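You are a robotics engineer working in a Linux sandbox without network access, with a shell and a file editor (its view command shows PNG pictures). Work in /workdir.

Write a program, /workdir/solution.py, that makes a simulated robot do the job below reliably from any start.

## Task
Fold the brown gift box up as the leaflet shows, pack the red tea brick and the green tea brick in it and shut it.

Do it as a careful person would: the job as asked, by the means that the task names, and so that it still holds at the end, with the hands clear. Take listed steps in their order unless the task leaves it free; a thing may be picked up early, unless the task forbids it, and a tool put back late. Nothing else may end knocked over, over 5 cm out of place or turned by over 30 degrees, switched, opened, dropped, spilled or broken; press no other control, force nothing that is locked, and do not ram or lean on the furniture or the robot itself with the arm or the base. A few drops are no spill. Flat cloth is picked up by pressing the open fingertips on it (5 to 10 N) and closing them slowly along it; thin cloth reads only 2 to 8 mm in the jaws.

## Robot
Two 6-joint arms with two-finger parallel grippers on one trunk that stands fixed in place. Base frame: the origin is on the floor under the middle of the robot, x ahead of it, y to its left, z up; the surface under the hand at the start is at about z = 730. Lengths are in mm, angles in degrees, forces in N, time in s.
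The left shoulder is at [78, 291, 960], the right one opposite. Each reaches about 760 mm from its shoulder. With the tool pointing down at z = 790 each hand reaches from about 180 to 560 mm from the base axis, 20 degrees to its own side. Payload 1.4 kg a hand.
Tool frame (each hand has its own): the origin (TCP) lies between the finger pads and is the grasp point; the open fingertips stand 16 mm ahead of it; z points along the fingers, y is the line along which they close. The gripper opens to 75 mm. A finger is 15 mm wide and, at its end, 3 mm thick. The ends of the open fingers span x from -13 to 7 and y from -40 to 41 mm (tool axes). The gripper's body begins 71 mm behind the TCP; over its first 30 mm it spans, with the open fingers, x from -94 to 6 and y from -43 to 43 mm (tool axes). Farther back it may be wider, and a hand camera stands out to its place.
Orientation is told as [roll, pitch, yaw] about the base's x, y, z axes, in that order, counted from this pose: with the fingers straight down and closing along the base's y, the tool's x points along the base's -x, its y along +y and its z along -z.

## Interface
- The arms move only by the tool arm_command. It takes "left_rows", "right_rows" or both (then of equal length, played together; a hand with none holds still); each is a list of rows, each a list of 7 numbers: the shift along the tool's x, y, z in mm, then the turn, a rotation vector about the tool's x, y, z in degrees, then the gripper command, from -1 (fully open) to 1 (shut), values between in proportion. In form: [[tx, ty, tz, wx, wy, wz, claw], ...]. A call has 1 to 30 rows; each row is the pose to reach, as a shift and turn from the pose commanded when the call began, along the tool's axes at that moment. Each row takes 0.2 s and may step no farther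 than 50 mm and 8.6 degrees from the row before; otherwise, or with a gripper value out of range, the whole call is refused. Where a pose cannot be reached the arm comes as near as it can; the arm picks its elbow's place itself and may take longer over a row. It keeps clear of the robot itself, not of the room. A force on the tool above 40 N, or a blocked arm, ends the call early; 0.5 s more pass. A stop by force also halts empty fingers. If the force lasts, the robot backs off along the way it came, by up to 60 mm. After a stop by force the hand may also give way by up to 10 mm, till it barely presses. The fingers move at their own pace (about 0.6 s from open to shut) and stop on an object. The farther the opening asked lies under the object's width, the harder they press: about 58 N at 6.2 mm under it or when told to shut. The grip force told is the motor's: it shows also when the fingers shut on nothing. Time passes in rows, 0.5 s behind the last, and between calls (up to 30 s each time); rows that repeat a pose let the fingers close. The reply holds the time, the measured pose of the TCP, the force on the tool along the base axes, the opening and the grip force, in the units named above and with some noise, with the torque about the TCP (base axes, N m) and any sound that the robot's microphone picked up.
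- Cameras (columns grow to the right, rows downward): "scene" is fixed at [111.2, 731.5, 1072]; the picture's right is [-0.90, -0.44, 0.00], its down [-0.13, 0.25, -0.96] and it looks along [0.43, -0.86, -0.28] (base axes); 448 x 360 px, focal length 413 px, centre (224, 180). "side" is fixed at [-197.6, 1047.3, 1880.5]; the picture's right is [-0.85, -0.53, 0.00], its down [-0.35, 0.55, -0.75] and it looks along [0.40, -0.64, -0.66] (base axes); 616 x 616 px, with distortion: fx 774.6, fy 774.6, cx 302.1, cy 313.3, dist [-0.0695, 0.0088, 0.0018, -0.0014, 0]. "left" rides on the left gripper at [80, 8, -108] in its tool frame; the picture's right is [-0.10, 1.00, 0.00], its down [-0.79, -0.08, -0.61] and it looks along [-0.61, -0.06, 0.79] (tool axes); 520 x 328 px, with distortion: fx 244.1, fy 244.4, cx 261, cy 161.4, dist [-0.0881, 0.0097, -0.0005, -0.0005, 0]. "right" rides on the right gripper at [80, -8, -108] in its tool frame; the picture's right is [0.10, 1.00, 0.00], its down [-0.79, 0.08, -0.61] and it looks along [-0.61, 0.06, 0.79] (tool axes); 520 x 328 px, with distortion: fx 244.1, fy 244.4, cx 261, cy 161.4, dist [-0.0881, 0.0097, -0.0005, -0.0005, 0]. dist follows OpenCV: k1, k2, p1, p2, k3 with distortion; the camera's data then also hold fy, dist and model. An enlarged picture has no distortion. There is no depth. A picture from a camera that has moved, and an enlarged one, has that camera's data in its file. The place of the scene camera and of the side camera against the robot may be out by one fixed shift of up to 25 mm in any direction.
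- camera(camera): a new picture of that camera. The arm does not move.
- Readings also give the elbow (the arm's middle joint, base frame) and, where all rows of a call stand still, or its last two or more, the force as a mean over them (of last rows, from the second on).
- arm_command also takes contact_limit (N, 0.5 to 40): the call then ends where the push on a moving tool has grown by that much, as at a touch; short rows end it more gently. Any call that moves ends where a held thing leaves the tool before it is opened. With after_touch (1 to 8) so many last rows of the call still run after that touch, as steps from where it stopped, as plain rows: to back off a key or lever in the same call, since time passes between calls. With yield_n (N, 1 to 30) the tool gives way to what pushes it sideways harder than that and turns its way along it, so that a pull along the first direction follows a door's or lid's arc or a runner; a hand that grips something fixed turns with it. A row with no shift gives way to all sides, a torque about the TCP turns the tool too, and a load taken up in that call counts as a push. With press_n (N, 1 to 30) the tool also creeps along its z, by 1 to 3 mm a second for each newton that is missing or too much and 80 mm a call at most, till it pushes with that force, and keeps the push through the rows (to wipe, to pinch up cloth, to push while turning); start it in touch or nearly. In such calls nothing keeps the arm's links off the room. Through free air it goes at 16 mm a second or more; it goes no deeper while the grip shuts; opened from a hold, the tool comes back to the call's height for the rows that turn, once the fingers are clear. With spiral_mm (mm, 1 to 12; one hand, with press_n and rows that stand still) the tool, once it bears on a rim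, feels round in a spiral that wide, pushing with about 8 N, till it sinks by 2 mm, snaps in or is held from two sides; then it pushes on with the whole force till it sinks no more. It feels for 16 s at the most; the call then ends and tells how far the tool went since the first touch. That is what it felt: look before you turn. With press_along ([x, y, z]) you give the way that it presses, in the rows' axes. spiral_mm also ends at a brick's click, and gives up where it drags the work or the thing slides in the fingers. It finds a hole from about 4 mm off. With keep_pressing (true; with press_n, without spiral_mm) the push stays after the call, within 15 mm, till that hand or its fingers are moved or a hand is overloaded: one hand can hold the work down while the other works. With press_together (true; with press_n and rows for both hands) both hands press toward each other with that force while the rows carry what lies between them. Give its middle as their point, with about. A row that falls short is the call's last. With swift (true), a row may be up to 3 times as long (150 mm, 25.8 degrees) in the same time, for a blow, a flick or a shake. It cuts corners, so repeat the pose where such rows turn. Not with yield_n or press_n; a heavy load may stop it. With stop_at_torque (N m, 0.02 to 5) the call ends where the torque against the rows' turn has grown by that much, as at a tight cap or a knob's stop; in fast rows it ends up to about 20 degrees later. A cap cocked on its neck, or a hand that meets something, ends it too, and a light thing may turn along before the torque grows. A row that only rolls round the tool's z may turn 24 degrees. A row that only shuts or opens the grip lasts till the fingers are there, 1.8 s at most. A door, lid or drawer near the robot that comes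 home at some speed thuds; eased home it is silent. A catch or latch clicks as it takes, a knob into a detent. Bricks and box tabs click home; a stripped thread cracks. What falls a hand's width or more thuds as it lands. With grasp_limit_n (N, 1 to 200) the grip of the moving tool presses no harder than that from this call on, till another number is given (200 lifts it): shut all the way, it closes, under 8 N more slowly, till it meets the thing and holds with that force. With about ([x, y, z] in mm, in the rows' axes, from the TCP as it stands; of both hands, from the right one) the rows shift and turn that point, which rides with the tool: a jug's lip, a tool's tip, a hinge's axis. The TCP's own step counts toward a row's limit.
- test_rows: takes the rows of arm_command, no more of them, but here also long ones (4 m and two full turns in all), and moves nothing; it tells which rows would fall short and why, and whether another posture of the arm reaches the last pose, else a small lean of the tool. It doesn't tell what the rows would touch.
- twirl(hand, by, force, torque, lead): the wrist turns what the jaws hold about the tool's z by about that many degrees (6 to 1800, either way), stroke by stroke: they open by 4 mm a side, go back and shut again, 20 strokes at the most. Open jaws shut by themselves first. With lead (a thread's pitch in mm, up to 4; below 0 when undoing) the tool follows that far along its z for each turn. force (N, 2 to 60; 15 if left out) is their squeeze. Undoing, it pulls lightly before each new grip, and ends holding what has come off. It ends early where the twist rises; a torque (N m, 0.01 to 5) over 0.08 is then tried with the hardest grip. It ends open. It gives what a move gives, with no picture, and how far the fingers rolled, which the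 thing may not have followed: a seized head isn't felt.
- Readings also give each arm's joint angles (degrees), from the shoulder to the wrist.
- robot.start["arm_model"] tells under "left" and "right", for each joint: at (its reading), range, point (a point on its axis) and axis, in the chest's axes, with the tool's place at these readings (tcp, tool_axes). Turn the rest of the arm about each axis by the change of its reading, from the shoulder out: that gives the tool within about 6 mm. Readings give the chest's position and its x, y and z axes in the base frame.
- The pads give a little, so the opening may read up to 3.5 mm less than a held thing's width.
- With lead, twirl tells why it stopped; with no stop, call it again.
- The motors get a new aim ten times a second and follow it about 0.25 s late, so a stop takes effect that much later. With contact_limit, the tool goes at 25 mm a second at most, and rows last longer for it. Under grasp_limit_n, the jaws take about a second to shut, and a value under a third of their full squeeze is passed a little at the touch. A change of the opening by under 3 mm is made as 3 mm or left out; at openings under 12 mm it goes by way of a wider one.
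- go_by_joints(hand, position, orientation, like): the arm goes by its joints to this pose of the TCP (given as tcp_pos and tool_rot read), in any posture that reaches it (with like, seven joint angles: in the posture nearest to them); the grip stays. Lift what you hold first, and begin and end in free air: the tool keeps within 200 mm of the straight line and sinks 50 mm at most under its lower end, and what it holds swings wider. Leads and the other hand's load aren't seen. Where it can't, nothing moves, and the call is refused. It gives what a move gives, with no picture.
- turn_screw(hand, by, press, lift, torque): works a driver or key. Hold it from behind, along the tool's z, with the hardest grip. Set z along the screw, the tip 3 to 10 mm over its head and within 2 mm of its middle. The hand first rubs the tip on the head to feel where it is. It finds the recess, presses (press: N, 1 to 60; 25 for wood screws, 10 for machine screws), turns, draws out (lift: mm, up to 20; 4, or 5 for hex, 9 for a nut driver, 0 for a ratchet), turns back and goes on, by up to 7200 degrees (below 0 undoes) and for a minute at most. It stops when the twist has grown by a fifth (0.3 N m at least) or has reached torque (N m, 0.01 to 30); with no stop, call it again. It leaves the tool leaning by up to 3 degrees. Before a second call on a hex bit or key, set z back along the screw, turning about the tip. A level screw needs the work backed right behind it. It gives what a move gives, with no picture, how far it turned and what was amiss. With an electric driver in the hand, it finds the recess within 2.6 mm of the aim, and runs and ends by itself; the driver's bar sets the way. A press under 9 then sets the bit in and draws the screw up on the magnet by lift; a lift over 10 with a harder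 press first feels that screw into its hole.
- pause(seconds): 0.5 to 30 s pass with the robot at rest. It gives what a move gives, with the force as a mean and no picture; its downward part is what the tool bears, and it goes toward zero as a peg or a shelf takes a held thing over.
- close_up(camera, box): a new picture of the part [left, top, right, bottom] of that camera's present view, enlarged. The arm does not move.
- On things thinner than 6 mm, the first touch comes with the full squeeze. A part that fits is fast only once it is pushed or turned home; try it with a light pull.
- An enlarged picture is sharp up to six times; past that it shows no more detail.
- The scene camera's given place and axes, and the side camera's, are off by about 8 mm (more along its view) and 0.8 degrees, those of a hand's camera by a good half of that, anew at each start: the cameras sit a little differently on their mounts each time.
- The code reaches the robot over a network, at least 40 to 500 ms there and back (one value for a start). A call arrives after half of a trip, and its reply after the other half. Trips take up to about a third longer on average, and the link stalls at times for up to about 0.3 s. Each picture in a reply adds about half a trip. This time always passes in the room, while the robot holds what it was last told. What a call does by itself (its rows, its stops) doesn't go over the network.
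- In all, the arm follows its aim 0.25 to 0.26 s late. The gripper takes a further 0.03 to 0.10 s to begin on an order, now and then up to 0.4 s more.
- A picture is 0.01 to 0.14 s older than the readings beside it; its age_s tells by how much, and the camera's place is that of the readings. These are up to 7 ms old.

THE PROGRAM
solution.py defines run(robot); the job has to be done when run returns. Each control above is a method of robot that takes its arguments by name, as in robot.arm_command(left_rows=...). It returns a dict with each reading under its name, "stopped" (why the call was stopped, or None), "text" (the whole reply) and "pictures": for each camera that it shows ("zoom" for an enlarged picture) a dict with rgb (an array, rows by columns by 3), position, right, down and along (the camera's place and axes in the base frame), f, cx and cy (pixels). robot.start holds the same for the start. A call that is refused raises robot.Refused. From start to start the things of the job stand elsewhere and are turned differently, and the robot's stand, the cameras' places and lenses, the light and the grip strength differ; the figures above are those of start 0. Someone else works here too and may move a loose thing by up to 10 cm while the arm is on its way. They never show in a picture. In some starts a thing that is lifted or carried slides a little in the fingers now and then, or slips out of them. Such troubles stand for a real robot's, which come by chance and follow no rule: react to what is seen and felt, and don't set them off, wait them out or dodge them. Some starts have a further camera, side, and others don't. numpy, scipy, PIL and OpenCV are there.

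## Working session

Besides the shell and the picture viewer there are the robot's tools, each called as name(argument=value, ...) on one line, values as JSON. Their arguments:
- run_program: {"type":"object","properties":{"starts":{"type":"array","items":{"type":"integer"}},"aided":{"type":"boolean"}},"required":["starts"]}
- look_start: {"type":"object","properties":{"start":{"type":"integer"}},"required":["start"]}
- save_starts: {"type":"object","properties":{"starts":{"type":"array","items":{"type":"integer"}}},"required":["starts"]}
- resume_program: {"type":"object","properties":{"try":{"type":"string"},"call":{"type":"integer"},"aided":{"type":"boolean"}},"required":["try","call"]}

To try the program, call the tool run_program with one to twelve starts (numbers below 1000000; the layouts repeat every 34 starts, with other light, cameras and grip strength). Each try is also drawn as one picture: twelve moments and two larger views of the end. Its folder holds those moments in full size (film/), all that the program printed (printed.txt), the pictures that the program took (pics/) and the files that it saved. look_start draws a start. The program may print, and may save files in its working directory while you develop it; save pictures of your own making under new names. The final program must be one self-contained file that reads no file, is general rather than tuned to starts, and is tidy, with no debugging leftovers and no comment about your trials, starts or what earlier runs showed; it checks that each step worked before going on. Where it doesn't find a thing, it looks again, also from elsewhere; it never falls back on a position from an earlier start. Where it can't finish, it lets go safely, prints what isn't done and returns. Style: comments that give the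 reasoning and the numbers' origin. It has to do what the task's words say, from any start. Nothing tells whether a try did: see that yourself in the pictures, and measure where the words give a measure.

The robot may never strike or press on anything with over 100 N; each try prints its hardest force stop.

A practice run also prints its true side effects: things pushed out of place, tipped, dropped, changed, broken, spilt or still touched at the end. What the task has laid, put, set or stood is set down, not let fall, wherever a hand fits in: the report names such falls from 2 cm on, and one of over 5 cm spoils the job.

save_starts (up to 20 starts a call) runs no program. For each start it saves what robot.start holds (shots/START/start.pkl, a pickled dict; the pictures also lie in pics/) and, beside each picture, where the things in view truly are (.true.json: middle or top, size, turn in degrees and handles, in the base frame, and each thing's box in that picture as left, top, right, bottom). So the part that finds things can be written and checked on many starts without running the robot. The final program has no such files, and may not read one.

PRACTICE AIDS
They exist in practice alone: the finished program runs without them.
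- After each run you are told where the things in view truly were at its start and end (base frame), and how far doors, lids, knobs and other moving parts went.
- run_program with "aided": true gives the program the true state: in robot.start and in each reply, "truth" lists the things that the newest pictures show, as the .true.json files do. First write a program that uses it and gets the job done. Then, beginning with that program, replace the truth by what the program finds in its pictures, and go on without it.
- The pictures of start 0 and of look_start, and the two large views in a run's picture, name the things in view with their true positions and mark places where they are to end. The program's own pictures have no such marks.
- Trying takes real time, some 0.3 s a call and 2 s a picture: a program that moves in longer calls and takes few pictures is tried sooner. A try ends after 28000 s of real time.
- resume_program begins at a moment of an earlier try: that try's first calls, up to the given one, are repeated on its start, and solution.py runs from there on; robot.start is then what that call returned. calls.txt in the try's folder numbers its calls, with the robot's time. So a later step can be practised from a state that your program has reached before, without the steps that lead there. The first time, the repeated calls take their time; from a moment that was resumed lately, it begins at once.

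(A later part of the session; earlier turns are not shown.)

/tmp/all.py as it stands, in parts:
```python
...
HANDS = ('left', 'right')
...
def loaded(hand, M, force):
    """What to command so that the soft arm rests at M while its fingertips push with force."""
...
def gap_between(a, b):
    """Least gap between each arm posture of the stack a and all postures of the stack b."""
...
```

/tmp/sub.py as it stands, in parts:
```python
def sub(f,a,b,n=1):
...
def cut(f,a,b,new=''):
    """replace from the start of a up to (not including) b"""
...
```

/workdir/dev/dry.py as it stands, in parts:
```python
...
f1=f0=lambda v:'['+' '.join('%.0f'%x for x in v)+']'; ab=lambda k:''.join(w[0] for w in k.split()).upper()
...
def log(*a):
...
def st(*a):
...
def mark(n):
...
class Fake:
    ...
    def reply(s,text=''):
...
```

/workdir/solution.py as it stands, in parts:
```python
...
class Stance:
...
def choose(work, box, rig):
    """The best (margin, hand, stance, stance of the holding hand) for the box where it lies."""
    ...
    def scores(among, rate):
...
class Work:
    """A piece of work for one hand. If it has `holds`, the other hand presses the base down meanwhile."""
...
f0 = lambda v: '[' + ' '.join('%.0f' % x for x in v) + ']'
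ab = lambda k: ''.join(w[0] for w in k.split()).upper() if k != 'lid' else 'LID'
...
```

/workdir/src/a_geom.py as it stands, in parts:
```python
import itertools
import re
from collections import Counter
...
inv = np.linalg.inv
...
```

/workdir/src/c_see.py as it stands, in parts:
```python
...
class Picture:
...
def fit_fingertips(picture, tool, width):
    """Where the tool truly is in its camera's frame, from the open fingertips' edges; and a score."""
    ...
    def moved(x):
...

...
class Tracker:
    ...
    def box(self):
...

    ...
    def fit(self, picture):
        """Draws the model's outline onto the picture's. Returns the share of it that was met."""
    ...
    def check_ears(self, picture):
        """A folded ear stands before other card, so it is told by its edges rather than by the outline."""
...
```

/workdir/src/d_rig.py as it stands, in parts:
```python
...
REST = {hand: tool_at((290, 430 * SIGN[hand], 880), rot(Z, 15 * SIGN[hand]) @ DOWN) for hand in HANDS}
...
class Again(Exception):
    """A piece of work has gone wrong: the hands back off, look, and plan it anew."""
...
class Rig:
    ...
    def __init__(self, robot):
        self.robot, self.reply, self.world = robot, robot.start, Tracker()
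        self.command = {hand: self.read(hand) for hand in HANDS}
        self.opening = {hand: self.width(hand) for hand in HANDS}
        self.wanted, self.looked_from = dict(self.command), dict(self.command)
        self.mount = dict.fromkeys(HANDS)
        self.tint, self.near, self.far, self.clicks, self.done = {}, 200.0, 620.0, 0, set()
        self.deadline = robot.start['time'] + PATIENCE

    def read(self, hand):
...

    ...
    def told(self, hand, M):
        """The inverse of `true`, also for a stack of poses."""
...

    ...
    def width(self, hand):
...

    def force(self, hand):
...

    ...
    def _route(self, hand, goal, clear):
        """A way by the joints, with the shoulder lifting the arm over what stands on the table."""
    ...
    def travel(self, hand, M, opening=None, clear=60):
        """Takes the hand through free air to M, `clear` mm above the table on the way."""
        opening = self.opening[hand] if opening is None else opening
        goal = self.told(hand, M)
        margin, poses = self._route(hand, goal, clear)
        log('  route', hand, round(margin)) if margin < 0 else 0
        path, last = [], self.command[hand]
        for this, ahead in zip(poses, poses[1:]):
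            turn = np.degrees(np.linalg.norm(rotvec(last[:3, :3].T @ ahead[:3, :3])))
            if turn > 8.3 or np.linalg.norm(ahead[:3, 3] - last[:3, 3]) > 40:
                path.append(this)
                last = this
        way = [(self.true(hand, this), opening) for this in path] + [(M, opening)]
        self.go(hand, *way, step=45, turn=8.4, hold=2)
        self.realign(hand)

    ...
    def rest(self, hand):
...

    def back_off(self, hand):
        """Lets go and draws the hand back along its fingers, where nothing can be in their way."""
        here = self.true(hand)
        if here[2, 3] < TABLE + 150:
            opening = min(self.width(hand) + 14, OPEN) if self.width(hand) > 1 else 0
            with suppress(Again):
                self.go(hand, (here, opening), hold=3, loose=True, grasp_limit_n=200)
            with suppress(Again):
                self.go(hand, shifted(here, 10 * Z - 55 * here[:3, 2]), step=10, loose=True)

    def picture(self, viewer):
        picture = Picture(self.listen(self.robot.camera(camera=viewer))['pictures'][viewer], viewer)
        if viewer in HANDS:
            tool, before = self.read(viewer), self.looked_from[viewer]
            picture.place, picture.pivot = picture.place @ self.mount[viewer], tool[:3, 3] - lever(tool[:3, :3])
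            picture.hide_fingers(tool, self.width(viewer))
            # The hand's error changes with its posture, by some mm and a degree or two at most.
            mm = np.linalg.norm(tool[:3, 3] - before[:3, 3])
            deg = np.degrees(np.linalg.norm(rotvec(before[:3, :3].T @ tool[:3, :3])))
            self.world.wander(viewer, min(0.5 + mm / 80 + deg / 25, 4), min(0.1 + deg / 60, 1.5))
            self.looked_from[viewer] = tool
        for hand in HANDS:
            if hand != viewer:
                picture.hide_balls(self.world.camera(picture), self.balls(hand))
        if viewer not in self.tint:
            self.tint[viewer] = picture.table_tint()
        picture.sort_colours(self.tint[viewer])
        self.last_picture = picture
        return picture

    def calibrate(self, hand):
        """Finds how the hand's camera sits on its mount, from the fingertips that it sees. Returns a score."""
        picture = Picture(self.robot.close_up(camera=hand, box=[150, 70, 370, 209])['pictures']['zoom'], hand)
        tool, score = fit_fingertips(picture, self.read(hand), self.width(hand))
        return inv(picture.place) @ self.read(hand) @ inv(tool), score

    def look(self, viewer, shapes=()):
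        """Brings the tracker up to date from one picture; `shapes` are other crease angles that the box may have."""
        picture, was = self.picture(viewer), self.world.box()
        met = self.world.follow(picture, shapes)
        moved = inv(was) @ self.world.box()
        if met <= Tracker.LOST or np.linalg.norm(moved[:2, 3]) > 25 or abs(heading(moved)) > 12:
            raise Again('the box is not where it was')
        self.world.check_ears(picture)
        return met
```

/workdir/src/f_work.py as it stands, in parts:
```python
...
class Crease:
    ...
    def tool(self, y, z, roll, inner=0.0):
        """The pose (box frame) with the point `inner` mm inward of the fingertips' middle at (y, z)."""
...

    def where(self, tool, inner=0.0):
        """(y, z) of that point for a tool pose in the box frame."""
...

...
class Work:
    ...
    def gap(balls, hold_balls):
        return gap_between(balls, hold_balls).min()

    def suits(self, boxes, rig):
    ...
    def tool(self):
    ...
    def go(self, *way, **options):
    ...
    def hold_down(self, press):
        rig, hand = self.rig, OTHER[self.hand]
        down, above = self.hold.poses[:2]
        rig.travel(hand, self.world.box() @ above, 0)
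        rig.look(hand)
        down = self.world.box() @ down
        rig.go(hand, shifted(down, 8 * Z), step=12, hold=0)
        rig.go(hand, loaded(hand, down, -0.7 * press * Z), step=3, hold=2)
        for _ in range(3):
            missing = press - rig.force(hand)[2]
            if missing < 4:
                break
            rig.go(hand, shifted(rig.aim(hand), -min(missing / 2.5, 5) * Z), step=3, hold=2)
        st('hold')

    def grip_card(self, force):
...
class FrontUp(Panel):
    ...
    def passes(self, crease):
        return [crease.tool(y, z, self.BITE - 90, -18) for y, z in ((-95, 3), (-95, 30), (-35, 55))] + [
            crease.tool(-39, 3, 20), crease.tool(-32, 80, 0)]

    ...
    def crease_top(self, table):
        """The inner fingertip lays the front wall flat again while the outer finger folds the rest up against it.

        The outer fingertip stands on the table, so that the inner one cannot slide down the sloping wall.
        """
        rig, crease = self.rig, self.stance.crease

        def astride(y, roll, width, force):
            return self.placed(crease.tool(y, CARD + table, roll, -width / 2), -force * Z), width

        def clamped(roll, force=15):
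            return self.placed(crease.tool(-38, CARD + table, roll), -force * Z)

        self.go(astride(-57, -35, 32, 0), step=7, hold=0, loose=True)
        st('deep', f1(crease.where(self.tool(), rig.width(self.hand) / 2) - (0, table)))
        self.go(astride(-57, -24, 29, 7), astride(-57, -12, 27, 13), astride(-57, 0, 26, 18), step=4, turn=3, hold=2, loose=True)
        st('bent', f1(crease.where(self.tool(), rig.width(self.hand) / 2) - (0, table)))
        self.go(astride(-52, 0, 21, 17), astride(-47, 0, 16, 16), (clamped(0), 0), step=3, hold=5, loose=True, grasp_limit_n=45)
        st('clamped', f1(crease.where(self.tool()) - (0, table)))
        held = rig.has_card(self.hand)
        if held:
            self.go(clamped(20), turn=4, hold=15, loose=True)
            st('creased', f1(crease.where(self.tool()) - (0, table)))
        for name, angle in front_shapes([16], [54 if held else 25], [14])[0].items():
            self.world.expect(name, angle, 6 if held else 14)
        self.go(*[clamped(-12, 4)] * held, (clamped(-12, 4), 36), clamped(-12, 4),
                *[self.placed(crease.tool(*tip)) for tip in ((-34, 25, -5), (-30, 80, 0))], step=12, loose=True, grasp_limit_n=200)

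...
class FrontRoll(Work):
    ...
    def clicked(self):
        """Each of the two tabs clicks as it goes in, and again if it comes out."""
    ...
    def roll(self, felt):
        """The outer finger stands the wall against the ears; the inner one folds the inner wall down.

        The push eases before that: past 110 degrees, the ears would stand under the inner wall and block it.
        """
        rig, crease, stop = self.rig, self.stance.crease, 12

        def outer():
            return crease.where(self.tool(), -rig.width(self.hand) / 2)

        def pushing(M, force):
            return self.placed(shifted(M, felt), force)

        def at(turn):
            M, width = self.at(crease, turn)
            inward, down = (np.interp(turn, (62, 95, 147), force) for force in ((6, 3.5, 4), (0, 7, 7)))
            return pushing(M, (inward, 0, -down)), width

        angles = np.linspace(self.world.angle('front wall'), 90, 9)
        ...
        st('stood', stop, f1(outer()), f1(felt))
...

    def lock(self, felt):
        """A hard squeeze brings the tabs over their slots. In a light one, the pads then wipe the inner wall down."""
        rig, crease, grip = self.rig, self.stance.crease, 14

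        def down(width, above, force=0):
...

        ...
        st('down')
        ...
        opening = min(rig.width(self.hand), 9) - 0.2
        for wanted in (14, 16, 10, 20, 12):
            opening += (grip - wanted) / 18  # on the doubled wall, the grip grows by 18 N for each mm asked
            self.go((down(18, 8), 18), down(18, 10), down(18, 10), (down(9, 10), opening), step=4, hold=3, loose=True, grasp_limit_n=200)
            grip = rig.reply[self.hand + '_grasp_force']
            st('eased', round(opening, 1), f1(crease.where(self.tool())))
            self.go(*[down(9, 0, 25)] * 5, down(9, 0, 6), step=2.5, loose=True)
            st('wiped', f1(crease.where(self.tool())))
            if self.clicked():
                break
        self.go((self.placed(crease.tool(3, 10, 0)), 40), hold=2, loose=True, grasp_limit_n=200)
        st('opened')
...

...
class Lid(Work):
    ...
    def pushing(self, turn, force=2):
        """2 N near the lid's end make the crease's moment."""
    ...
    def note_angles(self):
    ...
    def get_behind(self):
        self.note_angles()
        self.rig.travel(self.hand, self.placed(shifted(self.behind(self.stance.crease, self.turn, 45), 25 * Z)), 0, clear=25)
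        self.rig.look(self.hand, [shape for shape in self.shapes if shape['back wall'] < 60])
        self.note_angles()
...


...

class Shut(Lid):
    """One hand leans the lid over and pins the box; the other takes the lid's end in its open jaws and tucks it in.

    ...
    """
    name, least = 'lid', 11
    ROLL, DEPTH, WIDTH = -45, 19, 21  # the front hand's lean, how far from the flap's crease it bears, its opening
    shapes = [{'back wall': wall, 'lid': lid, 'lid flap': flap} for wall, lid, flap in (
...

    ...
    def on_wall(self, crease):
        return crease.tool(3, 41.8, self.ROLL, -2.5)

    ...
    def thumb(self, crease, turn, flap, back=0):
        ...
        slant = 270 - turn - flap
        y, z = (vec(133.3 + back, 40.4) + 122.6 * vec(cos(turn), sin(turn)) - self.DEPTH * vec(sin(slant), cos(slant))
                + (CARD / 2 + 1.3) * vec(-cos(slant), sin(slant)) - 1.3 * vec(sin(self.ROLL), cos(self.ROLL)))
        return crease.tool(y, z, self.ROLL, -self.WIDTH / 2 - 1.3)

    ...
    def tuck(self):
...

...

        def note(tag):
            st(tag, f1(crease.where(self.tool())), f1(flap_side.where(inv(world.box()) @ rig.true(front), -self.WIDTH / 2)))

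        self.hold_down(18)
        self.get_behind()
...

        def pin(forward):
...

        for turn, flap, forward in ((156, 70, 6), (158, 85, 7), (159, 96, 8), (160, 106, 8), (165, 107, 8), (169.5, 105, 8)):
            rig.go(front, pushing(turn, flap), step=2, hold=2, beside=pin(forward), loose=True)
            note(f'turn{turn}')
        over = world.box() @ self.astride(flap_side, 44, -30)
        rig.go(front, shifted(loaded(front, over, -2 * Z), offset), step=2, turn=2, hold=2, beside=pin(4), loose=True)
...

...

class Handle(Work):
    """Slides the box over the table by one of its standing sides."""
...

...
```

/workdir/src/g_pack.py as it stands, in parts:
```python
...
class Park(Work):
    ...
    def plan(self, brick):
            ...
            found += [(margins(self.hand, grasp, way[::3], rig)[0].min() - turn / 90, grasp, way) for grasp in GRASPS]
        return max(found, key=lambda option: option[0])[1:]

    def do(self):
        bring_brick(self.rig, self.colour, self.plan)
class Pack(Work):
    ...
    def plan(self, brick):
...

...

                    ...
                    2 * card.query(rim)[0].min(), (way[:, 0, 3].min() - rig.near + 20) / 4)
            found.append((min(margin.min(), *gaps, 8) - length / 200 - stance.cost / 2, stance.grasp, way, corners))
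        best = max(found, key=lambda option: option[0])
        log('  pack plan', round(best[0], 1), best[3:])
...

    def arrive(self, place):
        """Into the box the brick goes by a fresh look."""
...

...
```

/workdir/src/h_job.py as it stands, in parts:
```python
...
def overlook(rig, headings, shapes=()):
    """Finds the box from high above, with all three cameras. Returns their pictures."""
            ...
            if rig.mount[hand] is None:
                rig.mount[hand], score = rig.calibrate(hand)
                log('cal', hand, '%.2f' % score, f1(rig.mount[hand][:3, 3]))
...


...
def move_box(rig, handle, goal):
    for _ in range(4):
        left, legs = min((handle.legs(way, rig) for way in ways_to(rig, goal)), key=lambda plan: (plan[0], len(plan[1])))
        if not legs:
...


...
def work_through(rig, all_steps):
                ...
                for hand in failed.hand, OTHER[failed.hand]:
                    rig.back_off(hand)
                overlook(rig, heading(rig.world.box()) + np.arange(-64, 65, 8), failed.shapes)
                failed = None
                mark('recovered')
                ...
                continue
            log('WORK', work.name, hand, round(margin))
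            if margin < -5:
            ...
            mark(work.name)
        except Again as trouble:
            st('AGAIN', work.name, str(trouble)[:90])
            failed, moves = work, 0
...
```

```bash
cd /workdir; nproc; sed -n 274,281p src/f_work.py; grep -h "^hold " runs/057_start*/log.txt | python3 -c "
import sys,re
v=[]
for l in sys.stdin:
    f=[int(m[2]) for m in re.findall(r'F\[(\S+) (\S+) (\S+)\]',l)]
    v.append(max(f) if f else None)
print(sorted(v)[:25])"; head -c 900 runs/057_start135/calls.txt; cat dev/dry.py; cat dev/sub.py
cat > /tmp/e1.py <<'EOF'
exec(open('/workdir/dev/sub.py').read())
F='src/f_work.py'
# crease
sub(F,"""            self.go(clamped(20), turn=4, hold=15, loose=True)
""","""            slanted = rig.width(self.hand) > 2.7  # then the next fold takes a share of the turn, so the hand rolls farther
            self.go(clamped(30 if slanted else 22), turn=4, hold=15, loose=True)
""")
sub(F,"crease.tool(-39, 3, 20), crease.tool(-32, 80, 0)]","crease.tool(-39, 3, 24), crease.tool(-32, 80, 0)]")
# wipe
sub(F,"rig, crease, grip = self.rig, self.stance.crease, 14\n","rig, crease = self.rig, self.stance.crease\n")
sub(F,"""        for wanted in (14, 16, 10, 20, 12):
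            opening += (grip - wanted) / 18  # on the doubled wall, the grip grows by 18 N for each mm asked
""","""        for push in (25, 28, 32, 34, 34):
""")
sub(F,"""            self.go(*[down(9, 0, 25)] * 5, down(9, 0, 6), step=2.5, loose=True)
            st('wiped', f1(crease.where(self.tool())))
            if self.clicked():
                break
""","""            self.go(*[down(9, 0, push)] * 5, down(9, 0, 6), step=2.5, loose=True)
            if self.clicked():
                break
            # The outer pad must still slide, which it does under about the grip's force; a lighter grip than
            # 0.6 of the push drags too little. On the doubled wall the grip grows by 9.4 N for each mm asked.
            opening += 0.6 if grip > 0.85 * push else -np.clip((0.6 * push - grip) / 9.4, 0, 0.6)
""")
# holding
sub(F,"rig.go(hand, loaded(hand, down, -0.7 * press * Z), step=3, hold=2)","rig.go(hand, loaded(hand, down, -0.7 * press * Z), step=2.4, hold=2)")
sub(F,"""        st('hold')
""","""        if rig.force(hand)[2] < 4:
            raise Again('the holding hand does not bear on the box')
""")
sub(F,"return crease.tool(3, 41.8, self.ROLL, -2.5)","return crease.tool(4.5, 41.8, self.ROLL, -2.5)")
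sub(F,"""        return gap_between(balls, hold_balls).min()
""","""        return gap_between(balls, hold_balls).min() - 6  # the robot stops its arms before they touch
""")
# tuck
sub(F,"""        for turn, flap, forward in ((156, 70, 6), (158, 85, 7), (159, 96, 8), (160, 106, 8), (165, 107, 8), (169.5, 105, 8)):
            rig.go(front, pushing(turn, flap), step=2, hold=2, beside=pin(forward), loose=True)
            note(f'turn{turn}')
""","""        def fold():
            \"\"\"The flap folds under 7 N. With more, the fingertip has slid up to the crease and shoves the box.\"\"\"
            for turn, flap, forward in ((156, 70, 6), (158, 85, 7), (159, 96, 8), (160, 106, 8)):
                rig.go(front, pushing(turn, flap), step=2, hold=2, beside=pin(forward), loose=True)
                if -rig.force(front) @ world.box()[:3, 0] > (10 if turn == 160 else 8.5):
                    return False
            return True

        if not fold():  # wider jaws let the lid rise, so that the outer fingertip bears lower on the flap
            self.width, self.depth = Shut.width + 4, Shut.depth + 4
            rig.go(front, (pushing(152, rest), self.width), step=3, hold=3, beside=pin(6), loose=True)
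            if not fold():
                rig.go(front, pushing(160, 106), step=2, hold=2, beside=pin(8), loose=True)
        for turn, flap in (165, 107), (169.5, 105):
            rig.go(front, pushing(turn, flap), step=2, hold=2, beside=pin(8), loose=True)
""")
cut(F,"        def note(tag):","        self.hold_down(18)","")
s=open(F).read()
a,b=s.index('class Shut('),s.index('class Handle(')
body=s[a:b].replace('self.WIDTH','self.width').replace('self.DEPTH','self.depth').replace("ROLL, DEPTH, WIDTH = -45, 19, 21","ROLL, depth, width = -45, 19, 21")
body=''.join(l for l in body.splitlines(True) if not l.strip().startswith('note('))
body=body.replace("""        self.note_angles()
        if self.turn < 165:
""","""        self.least = 2  # from now on the lid leans over the sides by which the box would be moved
        self.width, self.depth = Shut.width, Shut.depth
        self.note_angles()
        if self.turn < 165:
""")
open(F,'w').write(s[:a]+body+s[b:])
cut(F,"        def outer():","        def pushing(M, force):","")
sub(F,"rig, crease, stop = self.rig, self.stance.crease, 12\n","crease, stop = self.stance.crease, 12\n")
# recovery
D='src/d_rig.py'
sub(D,"""    def back_off(self, hand):""","""    def stand_clear(self):
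        \"\"\"Takes both hands to their rest. The one with the freer way goes first, as it may hem the other in.\"\"\"
        hands = sorted(HANDS, key=lambda hand: -self._route(hand, self.told(hand, REST[hand]), 60)[0])
        for hand in hands * 2:
            with suppress(Again):
                self.rest(hand)

    def back_off(self, hand):""")
sub(D,"""        margin, poses = self._route(hand, goal, clear)
        log('  route', hand, round(margin)) if margin < 0 else 0
""","""        poses = self._route(hand, goal, clear)[1]
""")
sub(D,"""        self.world.check_ears(picture)
        return met
""","""        self.world.check_ears(picture)
""")
H='src/h_job.py'
sub(H,"""                    rig.back_off(hand)
                overlook(""","""                    rig.back_off(hand)
                rig.stand_clear()
                overlook(""")
sub(H,"""    for hand in HANDS:
        with suppress(Again):
            rig.rest(hand)
    st('END')""","""    rig.stand_clear()""")
sub(H,"rig.mount[hand], score = rig.calibrate(hand)","rig.mount[hand] = rig.calibrate(hand)")
sub(D,'from the fingertips that it sees. Returns a score."""','from the fingertips that it sees."""')
sub(D,"tool, score = fit_fingertips(picture, self.read(hand), self.width(hand))","tool = fit_fingertips(picture, self.read(hand), self.width(hand))")
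sub(D,"@ inv(tool), score","@ inv(tool)")
sub(H,"log('WORK', work.name, hand, round(margin))","print(f\"{rig.reply['time']:.0f} s: {work.name}\")")
sub(H,"st('AGAIN', work.name, str(trouble)[:90])","print(f\"{rig.reply['time']:.0f} s: {work.name} is tried again: {trouble}\")")
G='src/g_pack.py'
sub(G,"except Again as trouble:","except Again:")
sub(G,"stance.grasp, way, corners))","stance.grasp, way))")
cut(G,"        best = max(found, key=lambda option: option[0])","    def arrive(self","        return max(found, key=lambda option: option[0])[1:]\n\n")
EOF
grep -n "fit_fingertips" -A32 src/c_see.py | head -60; sed -n 40,138p src/a_geom.py
```

```text
2

def flap_work():
    """The flap is folded no farther than it must be: its spring against the front wall holds the lid shut."""
    return Panel('lid flap', [planar(228.3, 0, 90)], 30.7, enough=46, swing=104)


class Ear(Work):
    """Grips an ear by its faces and twists it round its crease. A push would only bend the side inward."""
[1, 12, 12, 14, 14, 14, 14, 14, 14, 14, 15, 15, 15, 15, 15, 15, 16, 16, 16, 16, 17, 18, 18, 18, 19]
1 1.7 s arm_command
2 3.6 s arm_command
3 3.7 s close_up
4 4.1 s close_up
5 4.4 s camera
6 4.7 s camera
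7 5.0 s camera
8 11.3 s arm_command
9 13.8 s arm_command
10 16.2 s arm_command
11 16.3 s camera
12 18.7 s arm_command
13 21.4 s arm_command
14 27.3 s arm_command
15 28.4 s arm_command
16 30.2 s arm_command
17 32.3 s arm_command
18 34.2 s arm_command
19 37.1 s arm_command
20 37.3 s camera
21 39.5 s arm_command
22 42.1 s arm_command
23 48.0 s arm_command
24 49.1 s arm_command
25 51.0 s arm_command
26 53.0 s arm_command
27 55.0 s arm_command
28 58.1 s arm_command
29 58.2 s camera
30 60.3 s arm_command
31 61.3 s arm_command
32 62.6 s arm_command
33 63.7 s arm_command
34 64.8 s arm_command
35 67.0 s arm_command
36 75.5 s arm_command
37 76.8 s arm_command
38 79.6 s arm_command
39 90.7 s arm_command
40 92.2 s arm_command
41 94.5 s arm_command
42 96.6 s arm_command
43 96.8 s camera
44 99.1 s a"""kinematic dry run of the whole job on the saved layouts: python3 dev/dry.py 0 1 2 ..."""
import sys,pickle,glob,time,os
os.environ['OMP_NUM_THREADS']=os.environ['OPENBLAS_NUM_THREADS']='1'
exec(''.join(open(f).read() for f in sorted(glob.glob('/workdir/src/[a-h]_*.py'))))
exec(open('/workdir/dev/off.py').read().split('def truth_of')[1].split('import os')[0].join(['import json\ndef truth_of','']))
LAY=pickle.load(open('/workdir/dev/layouts.pkl','rb'))
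f1=f0=lambda v:'['+' '.join('%.0f'%x for x in v)+']'; ab=lambda k:''.join(w[0] for w in k.split()).upper()
V=os.environ.get('V'); out=[]
def log(*a):
    s=' '.join(map(str,a))
    if V: print(s)
    if a[0]=='WORK': out.append(f'{ab(a[1])}{a[2][0]}{a[3]}')
    elif a[0]=='move': out.append(f'>{a[3]}{a[4]}'+(f'/{a[2]}' if a[2]<21 else ''))
    elif a[0]=='drag': out.append(f'DRAG{a[1]}{a[2]}')
    elif a[0] in ('STUCK','  route','  brick trouble'): out.append('!'+s.strip())
    elif a[0]=='  pack plan': out.append(f'({a[1]:.0f}{a[2] if a[1]<0 else ""})')
def st(*a):
    if a[0]=='AGAIN': out.append('!'+' '.join(a[1:]))
def snap(v): pass
def mark(n):
    r=Dev.robot
    if r.worst[0]<2 or r.worst[1]<22 or r.worst[2]<0: out.append('{s%.0f g%.0f r%.0f}'%tuple(r.worst))
    r.worst=[99,999,999]
class Dev: pass
class Fake:
    class Refused(Exception): pass
    def __init__(s,n):
        s.start=pickle.load(open(f'/workdir/shots/{n}/start.pkl','rb')); s.t=0; s.calls=0; s.worst=[99,999,999]
        s.M={h:pose(Rotation.from_euler('xyz',s.start[h+'_tool_rot'],degrees=True).as_matrix()@DOWN,s.start[h+'_tcp_pos']) for h in HANDS}
        s.w={h:75 for h in HANDS}; s.limit=200; s.stay={h:None for h in HANDS}
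    def reply(s,text=''):
        r=dict(time=s.t,text=text,stopped=None)
        for h in HANDS:
            r[h+'_tcp_pos']=s.M[h][:3,3].tolist(); r[h+'_tool_rot']=Rotation.from_matrix(s.M[h][:3,:3]@DOWN.T).as_euler('xyz',degrees=True).tolist()
            r[h+'_gripper_width']=s.w[h]; r[h+'_ft_force']=[0,0,25]
        return r
    def pause(s,seconds): s.t+=seconds+.5; return s.reply()
    def arm_command(s,grasp_limit_n=None,**k):
        s.calls+=1; base=dict(s.M); n=len(next(iter(k.values()))); s.t+=1.2+.2*n
        for i in range(n):
            new=dict(s.M)
            for h in HANDS:
                if h+'_rows' in k:
                    r=k[h+'_rows'][i]; new[h]=base[h]@pose(from_rotvec(np.radians(r[3:6])),r[:3]); d=inv(s.M[h])@new[h]
                    assert np.linalg.norm(d[:3,3])<50 and np.degrees(np.linalg.norm(rotvec(d[:3,:3])))<8.6, 'row too long'
                    w=(1-r[6])*37.5
                    if w>0: s.stay[h]=None
                    elif grasp_limit_n and grasp_limit_n<200 and s.stay[h] is None: s.stay[h]={12.5:s.w[h],35:47}.get(grasp_limit_n,2)
                    s.w[h]=w if s.stay[h] is None else s.stay[h]
            B={h:arm_balls(h,new[h],s.w[h]) for h in HANDS}
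            slack=min(B[h][0] for h in HANDS); gap=gap_between(B['left'][1],B['right'][1]); room=min(room_gap(B[h][1],Dev.rig.far) for h in HANDS)
            s.worst=[min(a,b) for a,b in zip(s.worst,(slack,gap,room))]
            if slack<-3 or gap<0: return s.reply(f'out of reach, approached as far as the arm can: row {i+1} (slack {slack:.0f} gap {gap:.0f} short by 9 mm and 9 degrees)')
            s.M=new
        return s.reply()
Rig.look=lambda s,v,shapes=():1
Rig.picture=lambda s,v:None
Rig.last_picture=None
def sightings(rig,p,colour):
    return [(1,Dev.bricks[colour])]
_bring=bring_brick
def bring_brick(rig,colour,*a):
    _bring(rig,colour,*a); Dev.bricks[colour]=rig.bricks[colour]
FrontRoll.clicked=lambda s:True
def overlook(rig,h,shapes=()):
    for hand in HANDS: rig.travel(hand,tool_at((290,190*SIGN[hand],980),rot(Z,-15*SIGN[hand])@DOWN),OPEN)
_survey=survey
def survey(rig):
    Dev.rig=rig; rig.bricks={}; tr=truth_of(Dev.n); b=tr['box']
    Dev.bricks={c:planar(*tr[c+' tea brick']['centre'][:2],tr[c+' tea brick']['yaw']+90,TABLE) for c in BRICK_HAND}
    if os.environ.get('E'):
        g=np.random.default_rng(Dev.n+int(os.environ['E']))
        for h in HANDS: rig.world.x[Tracker.VIEWER[h]][3:]=g.normal(0,3,3)
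    overlook(rig,0); rig.world.x[:3]=*b['centre'][:2],b['yaw']+90
    corners=carry(rig.world.box(),box_corners({})); rig.near,rig.far=corners[:,0].min(),corners[:,0].max()+10
    rig.bricks=dict(Dev.bricks); out.append(f'{f0(wrap(rig.world.x[:3]*(0,0,1))+rig.world.x[:3]*(1,1,0))} n{rig.near:.0f} f{rig.far:.0f}')
if __name__=='__main__':
  for n in map(int,sys.argv[1:]):
    Dev.n=n; Dev.robot=Fake(n); out.clear(); t0=time.process_time()
    run(Dev.robot); print(n,' '.join(out),f'T{Dev.robot.t:.0f} c{Dev.robot.calls} cpu{time.process_time()-t0:.0f}',flush=True)
def sub(f,a,b,n=1):
    f='/workdir/'+f; s=open(f).read(); assert a in s,(f,a[:80]); open(f,'w').write(s.replace(a,b,n))
def cut(f,a,b,new=''):
    """replace from the start of a up to (not including) b"""
    f='/workdir/'+f; s=open(f).read(); i=s.index(a); j=s.index(b,i+1) if b else len(s); open(f,'w').write(s[:i]+new+s[j:])
123:def fit_fingertips(picture, tool, width):
124-    """Where the tool truly is in its camera's frame, from the open fingertips' edges; and a score."""
125-    corners = np.array([(6.5, 7, -11), (6.5, 2.7, 14.6), (6.2, 1.9, 15.8), (6.2, 0, 15.6), (-6, 0, 15.6),
126-                        (-20, 0, 0.6)]) + Y * width / 2
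127-    edges = [(a + (b - a) * (i + 0.5) / n, unit(b - a))
128-             for a, b, n in zip(corners, corners[1:], (14, 2, 6, 6, 8)) for i in range(n)]
129-    slopes = np.gradient(blur(picture.light + picture.warm, 0.6))[::-1]
130-    told, eye = inv(picture.place) @ tool, np.eye(4)
131-    fingers, seen, scores = [], [], []
132-    for mirror in (vec(1, 1, 1), vec(1, -1, 1)):
133-        P, along = np.moveaxis(np.array(edges) * mirror, 1, 0)
134-        uv, ahead, inside = (picture.project(eye, carry(told, p))[0]
135-                             for p in (P, P + along, vec(0, width / 2 + 0.3, 3) * mirror))
136-        normal = unit((ahead - uv)[:, ::-1] * (1, -1))
137-        normal *= np.sign(((uv - inside) * normal).sum(1))[:, None]
138-        best = np.zeros(2)
139-        for reach, step in ((picture.f * 0.09, 1.5), (2, 0.1)):
140-            shifts = np.stack(np.meshgrid(*[np.arange(-reach, reach, step)] * 2), -1).reshape(-1, 2) + best
141-            rise = sum(sample(slope, uv + shifts[:, None]) * normal[:, i] for i, slope in enumerate(slopes))
142-            score = (np.sign(rise) * np.sqrt(abs(rise))).mean(1)
143-            best = shifts[score.argmax()]
144-        fingers.append(P)
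145-        seen.append(uv.mean(0) + best)
146-        scores.append(score.max())
147-    middle = carry(told, np.mean(fingers, (0, 1)))
148-
149-    def moved(x):
150-        return shifted(about(middle, rot(Z, x[3])) @ told, x[:3])
151-
152-    fit = least_squares(lambda x: (picture.project(eye, carry(moved(x), fingers))[0].mean(1) - seen).ravel(),
153-                        np.zeros(4))
154-    return moved(fit.x), min(scores)
155-
    return np.eye(3) + sin(deg) * K + (1 - cos(deg)) * K @ K


def pose(R=np.eye(3), p=(0, 0, 0)):
    M = np.eye(4)
    M[:3, :3], M[:3, 3] = R, p
    return M


def planar(x, y, heading, z=0.0):
    return pose(rot(Z, heading), (x, y, z))


HALF_TURN = planar(0, 0, 180)


def heading(M):
    return np.degrees(np.arctan2(M[1, 0], M[0, 0]))


def carry(M, P):
    """Points P, given in the frame M, in M's parent frame."""
    return np.asarray(P) @ M[:3, :3].T + M[:3, 3]


def about(point, R):
    return pose(R, point - R @ point)


def shifted(M, d):
    return pose(p=d) @ M


def from_rotvec(w):
    return Rotation.from_rotvec(w).as_matrix()


def rotvec(R):
    return Rotation.from_matrix(R).as_rotvec()


def between(A, B, t):
    """The pose a share t of the straight way from A to B."""
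    turn = rotvec(A[:3, :3].T @ B[:3, :3])
    return pose(A[:3, :3] @ from_rotvec(turn * t), A[:3, 3] + (B[:3, 3] - A[:3, 3]) * t)


# ---------------------------------------------------------------- the box
# Box frame: origin on the table under the middle of the base, x toward the lid, z up.
# Outlines and creases are the blank's own measures in mm, as it lies flat.
CARD = 2.8


def _mirrored(half):
    return half + [(x, -y) for x, y in half[::-1]]


def _panels():
    """name: (parent, point on the crease, crease axis, outline)"""
    out = {
        'base': (None, None, None, _mirrored([(-66.6, 81.5), (66.7, 81.5)])),
        'front wall': ('base', (-66.6, 0), Y, _mirrored([(-105.6, 82.4), (-66.6, 82.2)])),
        'wall top': ('front wall', (-105.6, 0), Y, _mirrored([(-112.3, 79.3), (-105.6, 79.3)])),
        'inner wall': ('wall top', (-112.3, 0), Y, _mirrored(
            [(-149.7, 27.5), (-152.7, 29.5), (-152.7, 61), (-149.7, 63), (-149.7, 76.5), (-112.3, 78.9)])),
        'back wall': ('base', (66.7, 0), -Y, _mirrored([(66.7, 82.5), (105.7, 82.5)])),
        'lid': ('back wall', (105.7, 0), -Y, _mirrored([(105.7, 77.5), (228.3, 77.5)])),
        'lid flap': ('lid', (228.3, 0), -Y, _mirrored([(228.3, 72), (259, 61)])),
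    }
    for side, s in (('left', 1), ('right', -1)):
        for name, parent, point, axis, outline in (
            (' side', 'base', (0, 81.5 * s), X * s, [(-63.5, 81.5), (-63.5, 120.8), (63.5, 120.8), (63.5, 81.5)]),
            (' front ear', side + ' side', (-63.2, 0), Y,
             [(-63.2, 84.5), (-113.3, 84.5), (-113.3, 109.5), (-94, 119), (-63.2, 119)]),
            (' back ear', side + ' side', (63.2, 0), -Y,
             [(63.2, 119), (89, 119), (109.5, 109.5), (109.5, 84.5), (63.2, 84.5)]),
            (' lid wing', 'lid', (0, 77 * s), X * s,
             [(112, 77), (114, 86), (118, 91.5), (131, 101), (146, 108.3), (210, 108.3), (221.5, 77)]),
        ):
            out[side + name] = (parent, point, axis, [(x, y * s) for x, y in outline][::s])
    return out


PANELS = _panels()
HINGES = [name for name in PANELS if name != 'base']


def panel_frames(angles):
    """For each panel the motion that takes it from the flat blank to its folded place."""
    frames = {'base': np.eye(4)}
    for name in HINGES:
        parent, point, axis, _ = PANELS[name]
        frames[name] = frames[parent] @ about(vec(*point, CARD / 2), rot(axis, angles.get(name, 0)))
    return frames


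def box_corners(angles):
    frames = panel_frames(angles)
    return np.vstack([carry(frames[n], [(x, y, CARD / 2) for x, y in PANELS[n][3]]) for n in PANELS])
```

```bash
cd /workdir; python3 /tmp/e1.py && cat > /tmp/strip.py <<'EOF'
import ast,glob
exec(open('/workdir/dev/sub.py').read())
for f in sorted(glob.glob('/workdir/src/*.py')):
    s=open(f).read(); lines=s.splitlines(True); drop=set()
    for n in ast.walk(ast.parse(s)):
        if isinstance(n,ast.Expr) and isinstance(n.value,ast.Call) and isinstance(n.value.func,ast.Name) and n.value.func.id in('st','log','mark','snap','note'):
            drop|=set(range(n.lineno-1,n.end_lineno))
    open(f,'w').write(''.join(l for i,l in enumerate(lines) if i not in drop)); print(f,len(drop))
C='src/c_see.py'
sub(C,"from the open fingertips' edges; and a score.","from the open fingertips' edges.")
sub(C,"fingers, seen, scores = [], [], []","fingers, seen = [], []")
sub(C,"        scores.append(score.max())\n","")
sub(C,"return moved(fit.x), min(scores)","return moved(fit.x)")
sub('src/a_geom.py',"import itertools\n",'''"""Folds the gift box as its leaflet shows, packs the two tea bricks and shuts the lid.

The box is a model of hinged panels. A filter fits its place, its crease angles and the errors of the hands and
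cameras to the edges in each picture, and every move is planned from that fit. Creases spring back by about half,
so each is folded well past where it is to stay. Where the arms cannot reach a piece of work, the box is slid to a
better place first. Each piece of work ends with a check, and is planned anew from a fresh look if it has failed.

Lengths are in mm, angles in degrees, forces in N; poses are 4 x 4 matrices.
"""
import itertools
''')
sub('src/a_geom.py',"Rotation\n\ninv =","Rotation\n\n# ---------------------------------------------------------------- geometry\ninv =")
EOF
python3 /tmp/strip.py; cat src/[a-h]_*.py > solution.py; python3 -m py_compile solution.py; python3 -m pyflakes solution.py 2>&1 | head -20
python3 - <<'EOF'
import ast,builtins
s=open('/workdir/solution.py').read(); t=ast.parse(s)
stored={n.id for n in ast.walk(t) if isinstance(n,ast.Name) and isinstance(n.ctx,ast.Store)}|{n.name for n in ast.walk(t) if isinstance(n,(ast.FunctionDef,ast.ClassDef))}|{a.arg for a in ast.walk(t) if isinstance(a,ast.arg)}|{(a.asname or a.name) for a in ast.walk(t) if isinstance(a,ast.alias)}|{h.name for h in ast.walk(t) if isinstance(h,ast.ExceptHandler)}
loaded={n.id for n in ast.walk(t) if isinstance(n,ast.Name) and isinstance(n.ctx,ast.Load)}
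print('undefined',loaded-stored-set(dir(builtins)))
attrs={n.attr for n in ast.walk(t) if isinstance(n,ast.Attribute)}
print('unused defs',[n.name for n in ast.walk(t) if isinstance(n,(ast.FunctionDef,ast.ClassDef)) and n.name not in loaded|attrs])
for f in ast.walk(t):
    if isinstance(f,ast.FunctionDef):
        st={n.id for n in ast.walk(f) if isinstance(n,ast.Name) and isinstance(n.ctx,ast.Store)}|{a.arg for a in f.args.args}; ld={n.id for n in ast.walk(f) if isinstance(n,ast.Name) and isinstance(n.ctx,ast.Load)}
        if st-ld-{'_','self'}: print(f.name,f.lineno,st-ld-{'_','self'})
top={n.id for b in t.body if isinstance(b,ast.Assign) for n in ast.walk(b) if isinstance(n,ast.Name) and isinstance(n.ctx,ast.Store)}
print('unused globals',top-loaded)
import symtable
g=set(top)|{b.name for b in t.body if isinstance(b,(ast.FunctionDef,ast.ClassDef))}|{(a.asname or a.name) for a in ast.walk(t) if isinstance(a,ast.alias)}|set(dir(builtins))
def walk(tb):
    for sy in tb.get_symbols():
        if sy.is_global() and sy.is_referenced() and sy.get_name() not in g: print('BAD global',tb.get_name(),sy.get_name())
    for c in tb.get_children(): walk(c)
walk(symtable.symtable(s,'x','exec'))
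print(max(map(len,s.splitlines())),len(s.splitlines()))
EOF
sed -i "s/r\[h+'_ft_force'\]=\[0,0,25\]/r[h+'_ft_force']=[0,0,25]; r[h+'_grasp_force']=9/" dev/dry.py
python3 - <<'EOF'
s=open('/workdir/dev/dry.py').read()
s=s.replace("if __name__=='__main__':","""_start=Work.start
def start(s,rig,hand,stance,hold):
    _start(s,rig,hand,stance,hold); mark(0); out.append('>%s%.0f'%(f0(rig.world.x[:2]),rig.world.x[2]) if isinstance(s,(Handle,Drag)) else ab(s.name)+hand[0]+'%.0f'%choose(s,rig.world.box(),rig)[0])
Work.start=start
_p=print
def print(*a,**k):
    if 'again' in str(a[0]) or 'Stopped' in str(a[0]): out.append('!'+' '.join(map(str,a)))
    elif 'flush' in k: _p(*a,**k)
if __name__=='__main__':""")
open('/workdir/dev/dry.py','w').write(s)
EOF
(timeout 100 python3 dev/dry.py 33 0 2 4 > /tmp/d1.txt 2>&1 & timeout 100 python3 dev/dry.py 1 3 5 6 > /tmp/d2.txt 2>&1; wait); cat /tmp/d1.txt /tmp/d2.txt
```

```text
/workdir/src/a_geom.py 0
/workdir/src/b_arm.py 0
/workdir/src/c_see.py 0
/workdir/src/d_rig.py 1
/workdir/src/e_plan.py 0
/workdir/src/f_work.py 39
/workdir/src/g_pack.py 6
/workdir/src/h_job.py 9
python3.13: No module named pyflakes
undefined set()
unused defs ['run']
move_box 2103 {'left'}
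unused globals set()
143 2205
33 [444 53 -17] n278 f720 RWTRBLl15 RWTGBLr15 LSl15 >[444 53]-17 RSl8 LFEl13 RFEl11 IWl15 FWl12 Tl12 RBEl4 >[450 160]-75 >[418 -1]69 LBEr12 LFl13 LLWl7 >[470 -0]105 RLWr10 BWr12 RTBl13 >[340 -80]-60 GTBr13 Ll13 T1300 c412 cpu21
0 [387 59 -1] n233 f657 RWTRBLl15 RWTGBLr15 LSl15 >[387 59]-1 RSl8 LFEl13 RFEl11 IWl15 FWl12 Tl12 RBEl4 >[450 160]-75 >[418 -1]69 LBEr12 LFl13 LLWl7 >[470 0]105 RLWr10 BWr12 RTBl13 >[340 -80]-60 GTBr13 Ll13 T1298 c412 cpu18
2 [390 7 -18] n224 f665 RWTRBLl15 RWTGBLr15 LSl15 >[390 7]-18 RSl8 LFEl13 RFEl11 IWl15 FWl12 Tl12 RBEl4 >[450 160]-75 >[418 -1]69 LBEr12 LFl13 LLWl7 >[470 0]105 RLWr10 BWr12 RTBl13 >[340 -80]-60 GTBr13 Ll13 T1302 c413 cpu21
4 [446 37 1] n292 f716 RWTRBLl15 RWTGBLr15 LSl12 >[446 37]1 RSl8 LFEl13 RFEl11 IWl15 FWl12 Tl12 RBEl4 >[450 160]-75 >[418 -1]69 LBEr12 LFl13 LLWl7 >[470 0]105 >[341 61]22 RLWl10 BWr10 RTBl13 >[360 160]-60 GTBr13 Ll15 T1317 c416 cpu18
1 [438 -6 16] n273 f714 RWTRBLl15 RWTGBLr15 RSr12 >[438 -6]16 LSr8 RFEr13 LFEr11 IWr15 FWr12 Tr12 LBEr4 {s7 g13 r81} >[450 -160]75 >[418 1]-69 RBEl12 LFr13 RLWr7 >[470 -0]-105 LLWl10 BWl12 GTBr13 >[340 80]60 RTBl13 Lr13 T1310 c415 cpu19
3 [438 7 0] n285 f707 RWTRBLl15 RWTGBLr15 LSl10 RSr10 >[438 7]0 LFEr15 RFEr13 IWr15 FWr12 Tr12 LBEr11 >[380 0]105 >[477 5]-112 RBEl12 LFr13 RLWr7 >[470 0]-105 LLWl10 BWl12 GTBr13 >[340 80]60 RTBl13 Lr13 T1299 c414 cpu21
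5 [352 -46 -4] n195 f625 RWTRBLl15 RWTGBLr15 RSr14 LSl10 >[352 -46]-4 RFEl15 LFEl13 IWl15 FWl12 Tl12 RBEl11 >[380 -0]-105 >[477 -5]113 LBEr12 LFl13 LLWl7 >[470 -0]105 RLWr10 BWr12 RTBl13 >[340 -80]-60 GTBr13 Ll13 T1299 c415 cpu21
6 [438 -6 7] n279 f713 RWTRBLl15 RWTGBLr15 RSr12 LSl4 >[438 -6]7 LFEr15 RFEr13 IWr15 FWr12 Tr12 LBEr11 >[380 -0]105 >[477 5]-112 RBEl12 LFr13 RLWr7 >[470 0]-105 LLWl10 BWl12 GTBr13 >[340 80]60 RTBl13 Lr13 T1303 c414 cpu25
```

```bash
cd /workdir; sed -i 's/        left, legs = min((handle.legs(way, rig) for way in ways_to(rig, goal)), key=lambda plan: (plan\[0\], len(plan\[1\])))/        _, legs = min((handle.legs(way, rig) for way in ways_to(rig, goal)), key=lambda plan: (plan[0], len(plan[1])))/' src/h_job.py; cat src/[a-h]_*.py > solution.py; for s in 109 111 113 117 119 121 125 127 129 131 133 135; do echo "$s $(grep -E "^WORK .*(back ear|front wall|tabs)|^move " runs/057_start$s/log.txt | sed -E 's/WORK //; s/left/l/g; s/right/r/g; s/ back ear/BE/; s/move [lr] [0-9]+ /> /' | head -9 | tr '\n' '|')"; done; awk 'length>125' solution.py | cut -c1-150; (timeout 60 python3 dev/dry.py 7 9 11 > /tmp/d1.txt 2>&1 & timeout 60 python3 dev/dry.py 8 10 12 > /tmp/d2.txt 2>&1; wait); cat /tmp/d1.txt /tmp/d2.txt
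```

```text
109 > [450 160] -75|front wall l 12|tabs l 12|tabs l 12|tabs l 11|tabs l 11|tabs l 11|
111 > [400 -160] 45|> [400 0] 105|front wall r 12|tabs r 12|tabs r 12|lBE r 12|> [510 0] -120|rBE l 12|> [340 80] 60|
113 > [470 -40] 60|> [450 0] 105|front wall r 12|tabs r 12|lBE r 12|> [520 0] -120|> [520 0] -120|rBE l 12|> [350 -160] 60|
117 > [490 -160] 45|> [450 -40] 105|front wall r 12|tabs r 12|lBE r 12|> [480 -40] -120|> [480 -40] -120|rBE l 12|> [520 0] 180|
119 > [420 -160] 45|> [390 -120] 120|front wall r 10|tabs r 10|lBE r 12|> [450 -80] -150|rBE l 12|> [350 160] -60|> [350 160] -75|
121 > [440 40] -150|> [390 80] -120|front wall l 12|tabs l 12|rBE l 12|> [480 0] 105|> [480 0] 105|lBE r 12|> [360 160] -60|
125 > [410 40] -105|front wall l 12|tabs l 12|rBE l 12|> [470 0] 105|> [470 0] 105|> [470 0] 105|lBE r 12|> [360 160] -60|
127 > [400 0] -105|front wall l 14|tabs l 12|rBE l 12|> [520 -40] 120|> [520 -40] 120|> [520 -40] 120|lBE r 10|> [350 160] -60|
129 > [450 160] -45|> [430 0] -105|front wall l 12|tabs l 12|rBE l 12|> [470 0] 150|> [470 0] 150|lBE r 12|> [350 -160] 60|
131 > [440 160] -75|front wall l 12|tabs l 12|rBE l 8|> [480 0] 105|> [480 0] 105|lBE r 12|> [340 -80] -60|> [350 -80] 75|
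133 > [450 160] -45|> [440 0] -105|front wall l 12|tabs l 12|rBE l 12|> [490 0] 150|> [490 0] 150|lBE r 11|> [350 -160] 60|
135 > [460 160] -75|front wall l 12|tabs l 12|rBE l 5|> [520 0] 120|> [520 0] 120|lBE r 6|
        each = {hand: np.minimum(found, best(OTHER[hand], work.holds[::1 + len(work.holds) // 40], found > 0)) for hand, found in each.items()}
        return (self.needs_table @ np.swapaxes(boxes[..., :3, :3], -1, -2))[..., 0].min(-1) + boxes[..., 0, 3] > rig.near - 18
        offset, free = self.rig.settle(self.hand, self.placed(shifted(tool, 8 * Z))) * (1, 1, 0), self.rig.force(self.hand)[2]
        self.go((at(10, span + 12, 0, 6 if rolls == 2 else 20), span + 12), at(0, span + 12, 0, 35), loose=True, grasp_limit_n=200)
            self.go(*[self.placed(crease.tool(*(edge + out * vec(sin(roll), cos(roll))), roll)) for out in (25, -12)], step=8)
        self.go(astride(-57, -24, 29, 7), astride(-57, -12, 27, 13), astride(-57, 0, 26, 18), step=4, turn=3, hold=2, loose=True)
        self.go(astride(-52, 0, 21, 17), astride(-47, 0, 16, 16), (clamped(0), 0), step=3, hold=5, loose=True, grasp_limit_n=45)
                *[self.placed(crease.tool(*tip)) for tip in ((-34, 25, -5), (-30, 80, 0))], step=12, loose=True, grasp_limit_n=200)
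        self.stances = [Stance([self.behind(c, 10, 20), self.behind(c, 90)] + [self.over(c, 55), self.at(c, 100)[0], c.tool(4, 3, 0)],
        self.go(*[(pushing(self.over(crease, width), 8 * X), width) for width in (self.WIDE, 55, 47, 47)], step=4, turn=3, hold=0)
            self.go((down(18, 8), 18), down(18, 10), down(18, 10), (down(9, 10), opening), step=4, hold=3, loose=True, grasp_limit_n=200)
        self.go(*lowering, low, (low, 34), low, low, self.placed(self.on_flap(crease, 14, 60)), loose=True, grasp_limit_n=200)
        rig.go(front, *(world.box() @ self.round_flap(flap_side)), (shifted(thumb(140, rest)[0], 10 * Z), self.width), step=20)
        self.go(shifted(rig.aim(self.hand), 10 * Z), self.placed(self.behind(crease, 150, 80)), self.placed(self.on_ridge(60)))
            rig.go(front, *[shifted(loaded(front, down, -force * Z), offset) for force in (3, 10)], step=3, turn=3, hold=10, loose=True)
        self.name, self.colour, self.hands, self.stances = f'room where the {colour} brick lay', colour, (BRICK_HAND[colour],), ()
        goal = goals[np.argmax(np.minimum(promise(work, goals, rig), 12) - np.linalg.norm((goals - here)[:, :2, 3], axis=1) / 25)]
7 [398 127 -9] n238 f673 RWTRBLl15 RWTGBLr15 LSl15 RSl6 >[398 127]-9 RFEl15 LFEl13 IWl15 FWl12 Tl12 RBEl11 >[380 0]-105 >[477 -5]113 LBEr12 LFl13 LLWl7 >[470 0]105 RLWr10 BWr12 RTBl13 >[340 -80]-60 GTBr13 Ll13 T1292 c413 cpu21
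9 [392 -39 39] n228 f642 RWTRBLl15 RWTGBLr15 RSr12 LSr4 >[392 -39]39 LFEr15 RFEr13 IWr15 FWr12 Tr12 LBEr11 >[380 0]105 >[477 5]-112 RBEl12 LFr13 RLWr7 >[470 -0]-105 LLWl10 BWl12 GTBr13 >[340 80]60 RTBl13 Lr13 T1294 c411 cpu22
8 [395 29 9] n235 f670 RWTRBLl15 RWTGBLr15 RSr12 LSl12 >[395 29]9 LFEr15 RFEr13 IWr15 FWr12 Tr12 LBEr11 >[380 0]105 >[477 5]-112 RBEl12 LFr13 RLWr7 >[470 0]-105 LLWl10 BWl12 GTBr13 >[340 80]60 RTBl13 Lr13 T1304 c415 cpu22
10 [351 97 -33] n184 f611 RWTRBLl15 RWTGBLr15 LSl15 >[351 97]-33 >[340 -35]59 RSl10 LFEr15 RFEr8 IWr15 >[390 -80]135 FWr12 Tr12 LBEr12 >[400 -0]105 >[478 5]-112 RBEl12 LFr13 RLWr7 >[470 -0]-105 LLWl10 BWl12 GTBr13 >[340 80]60 RTBl13 Lr13 T1338 c423 cpu25
```

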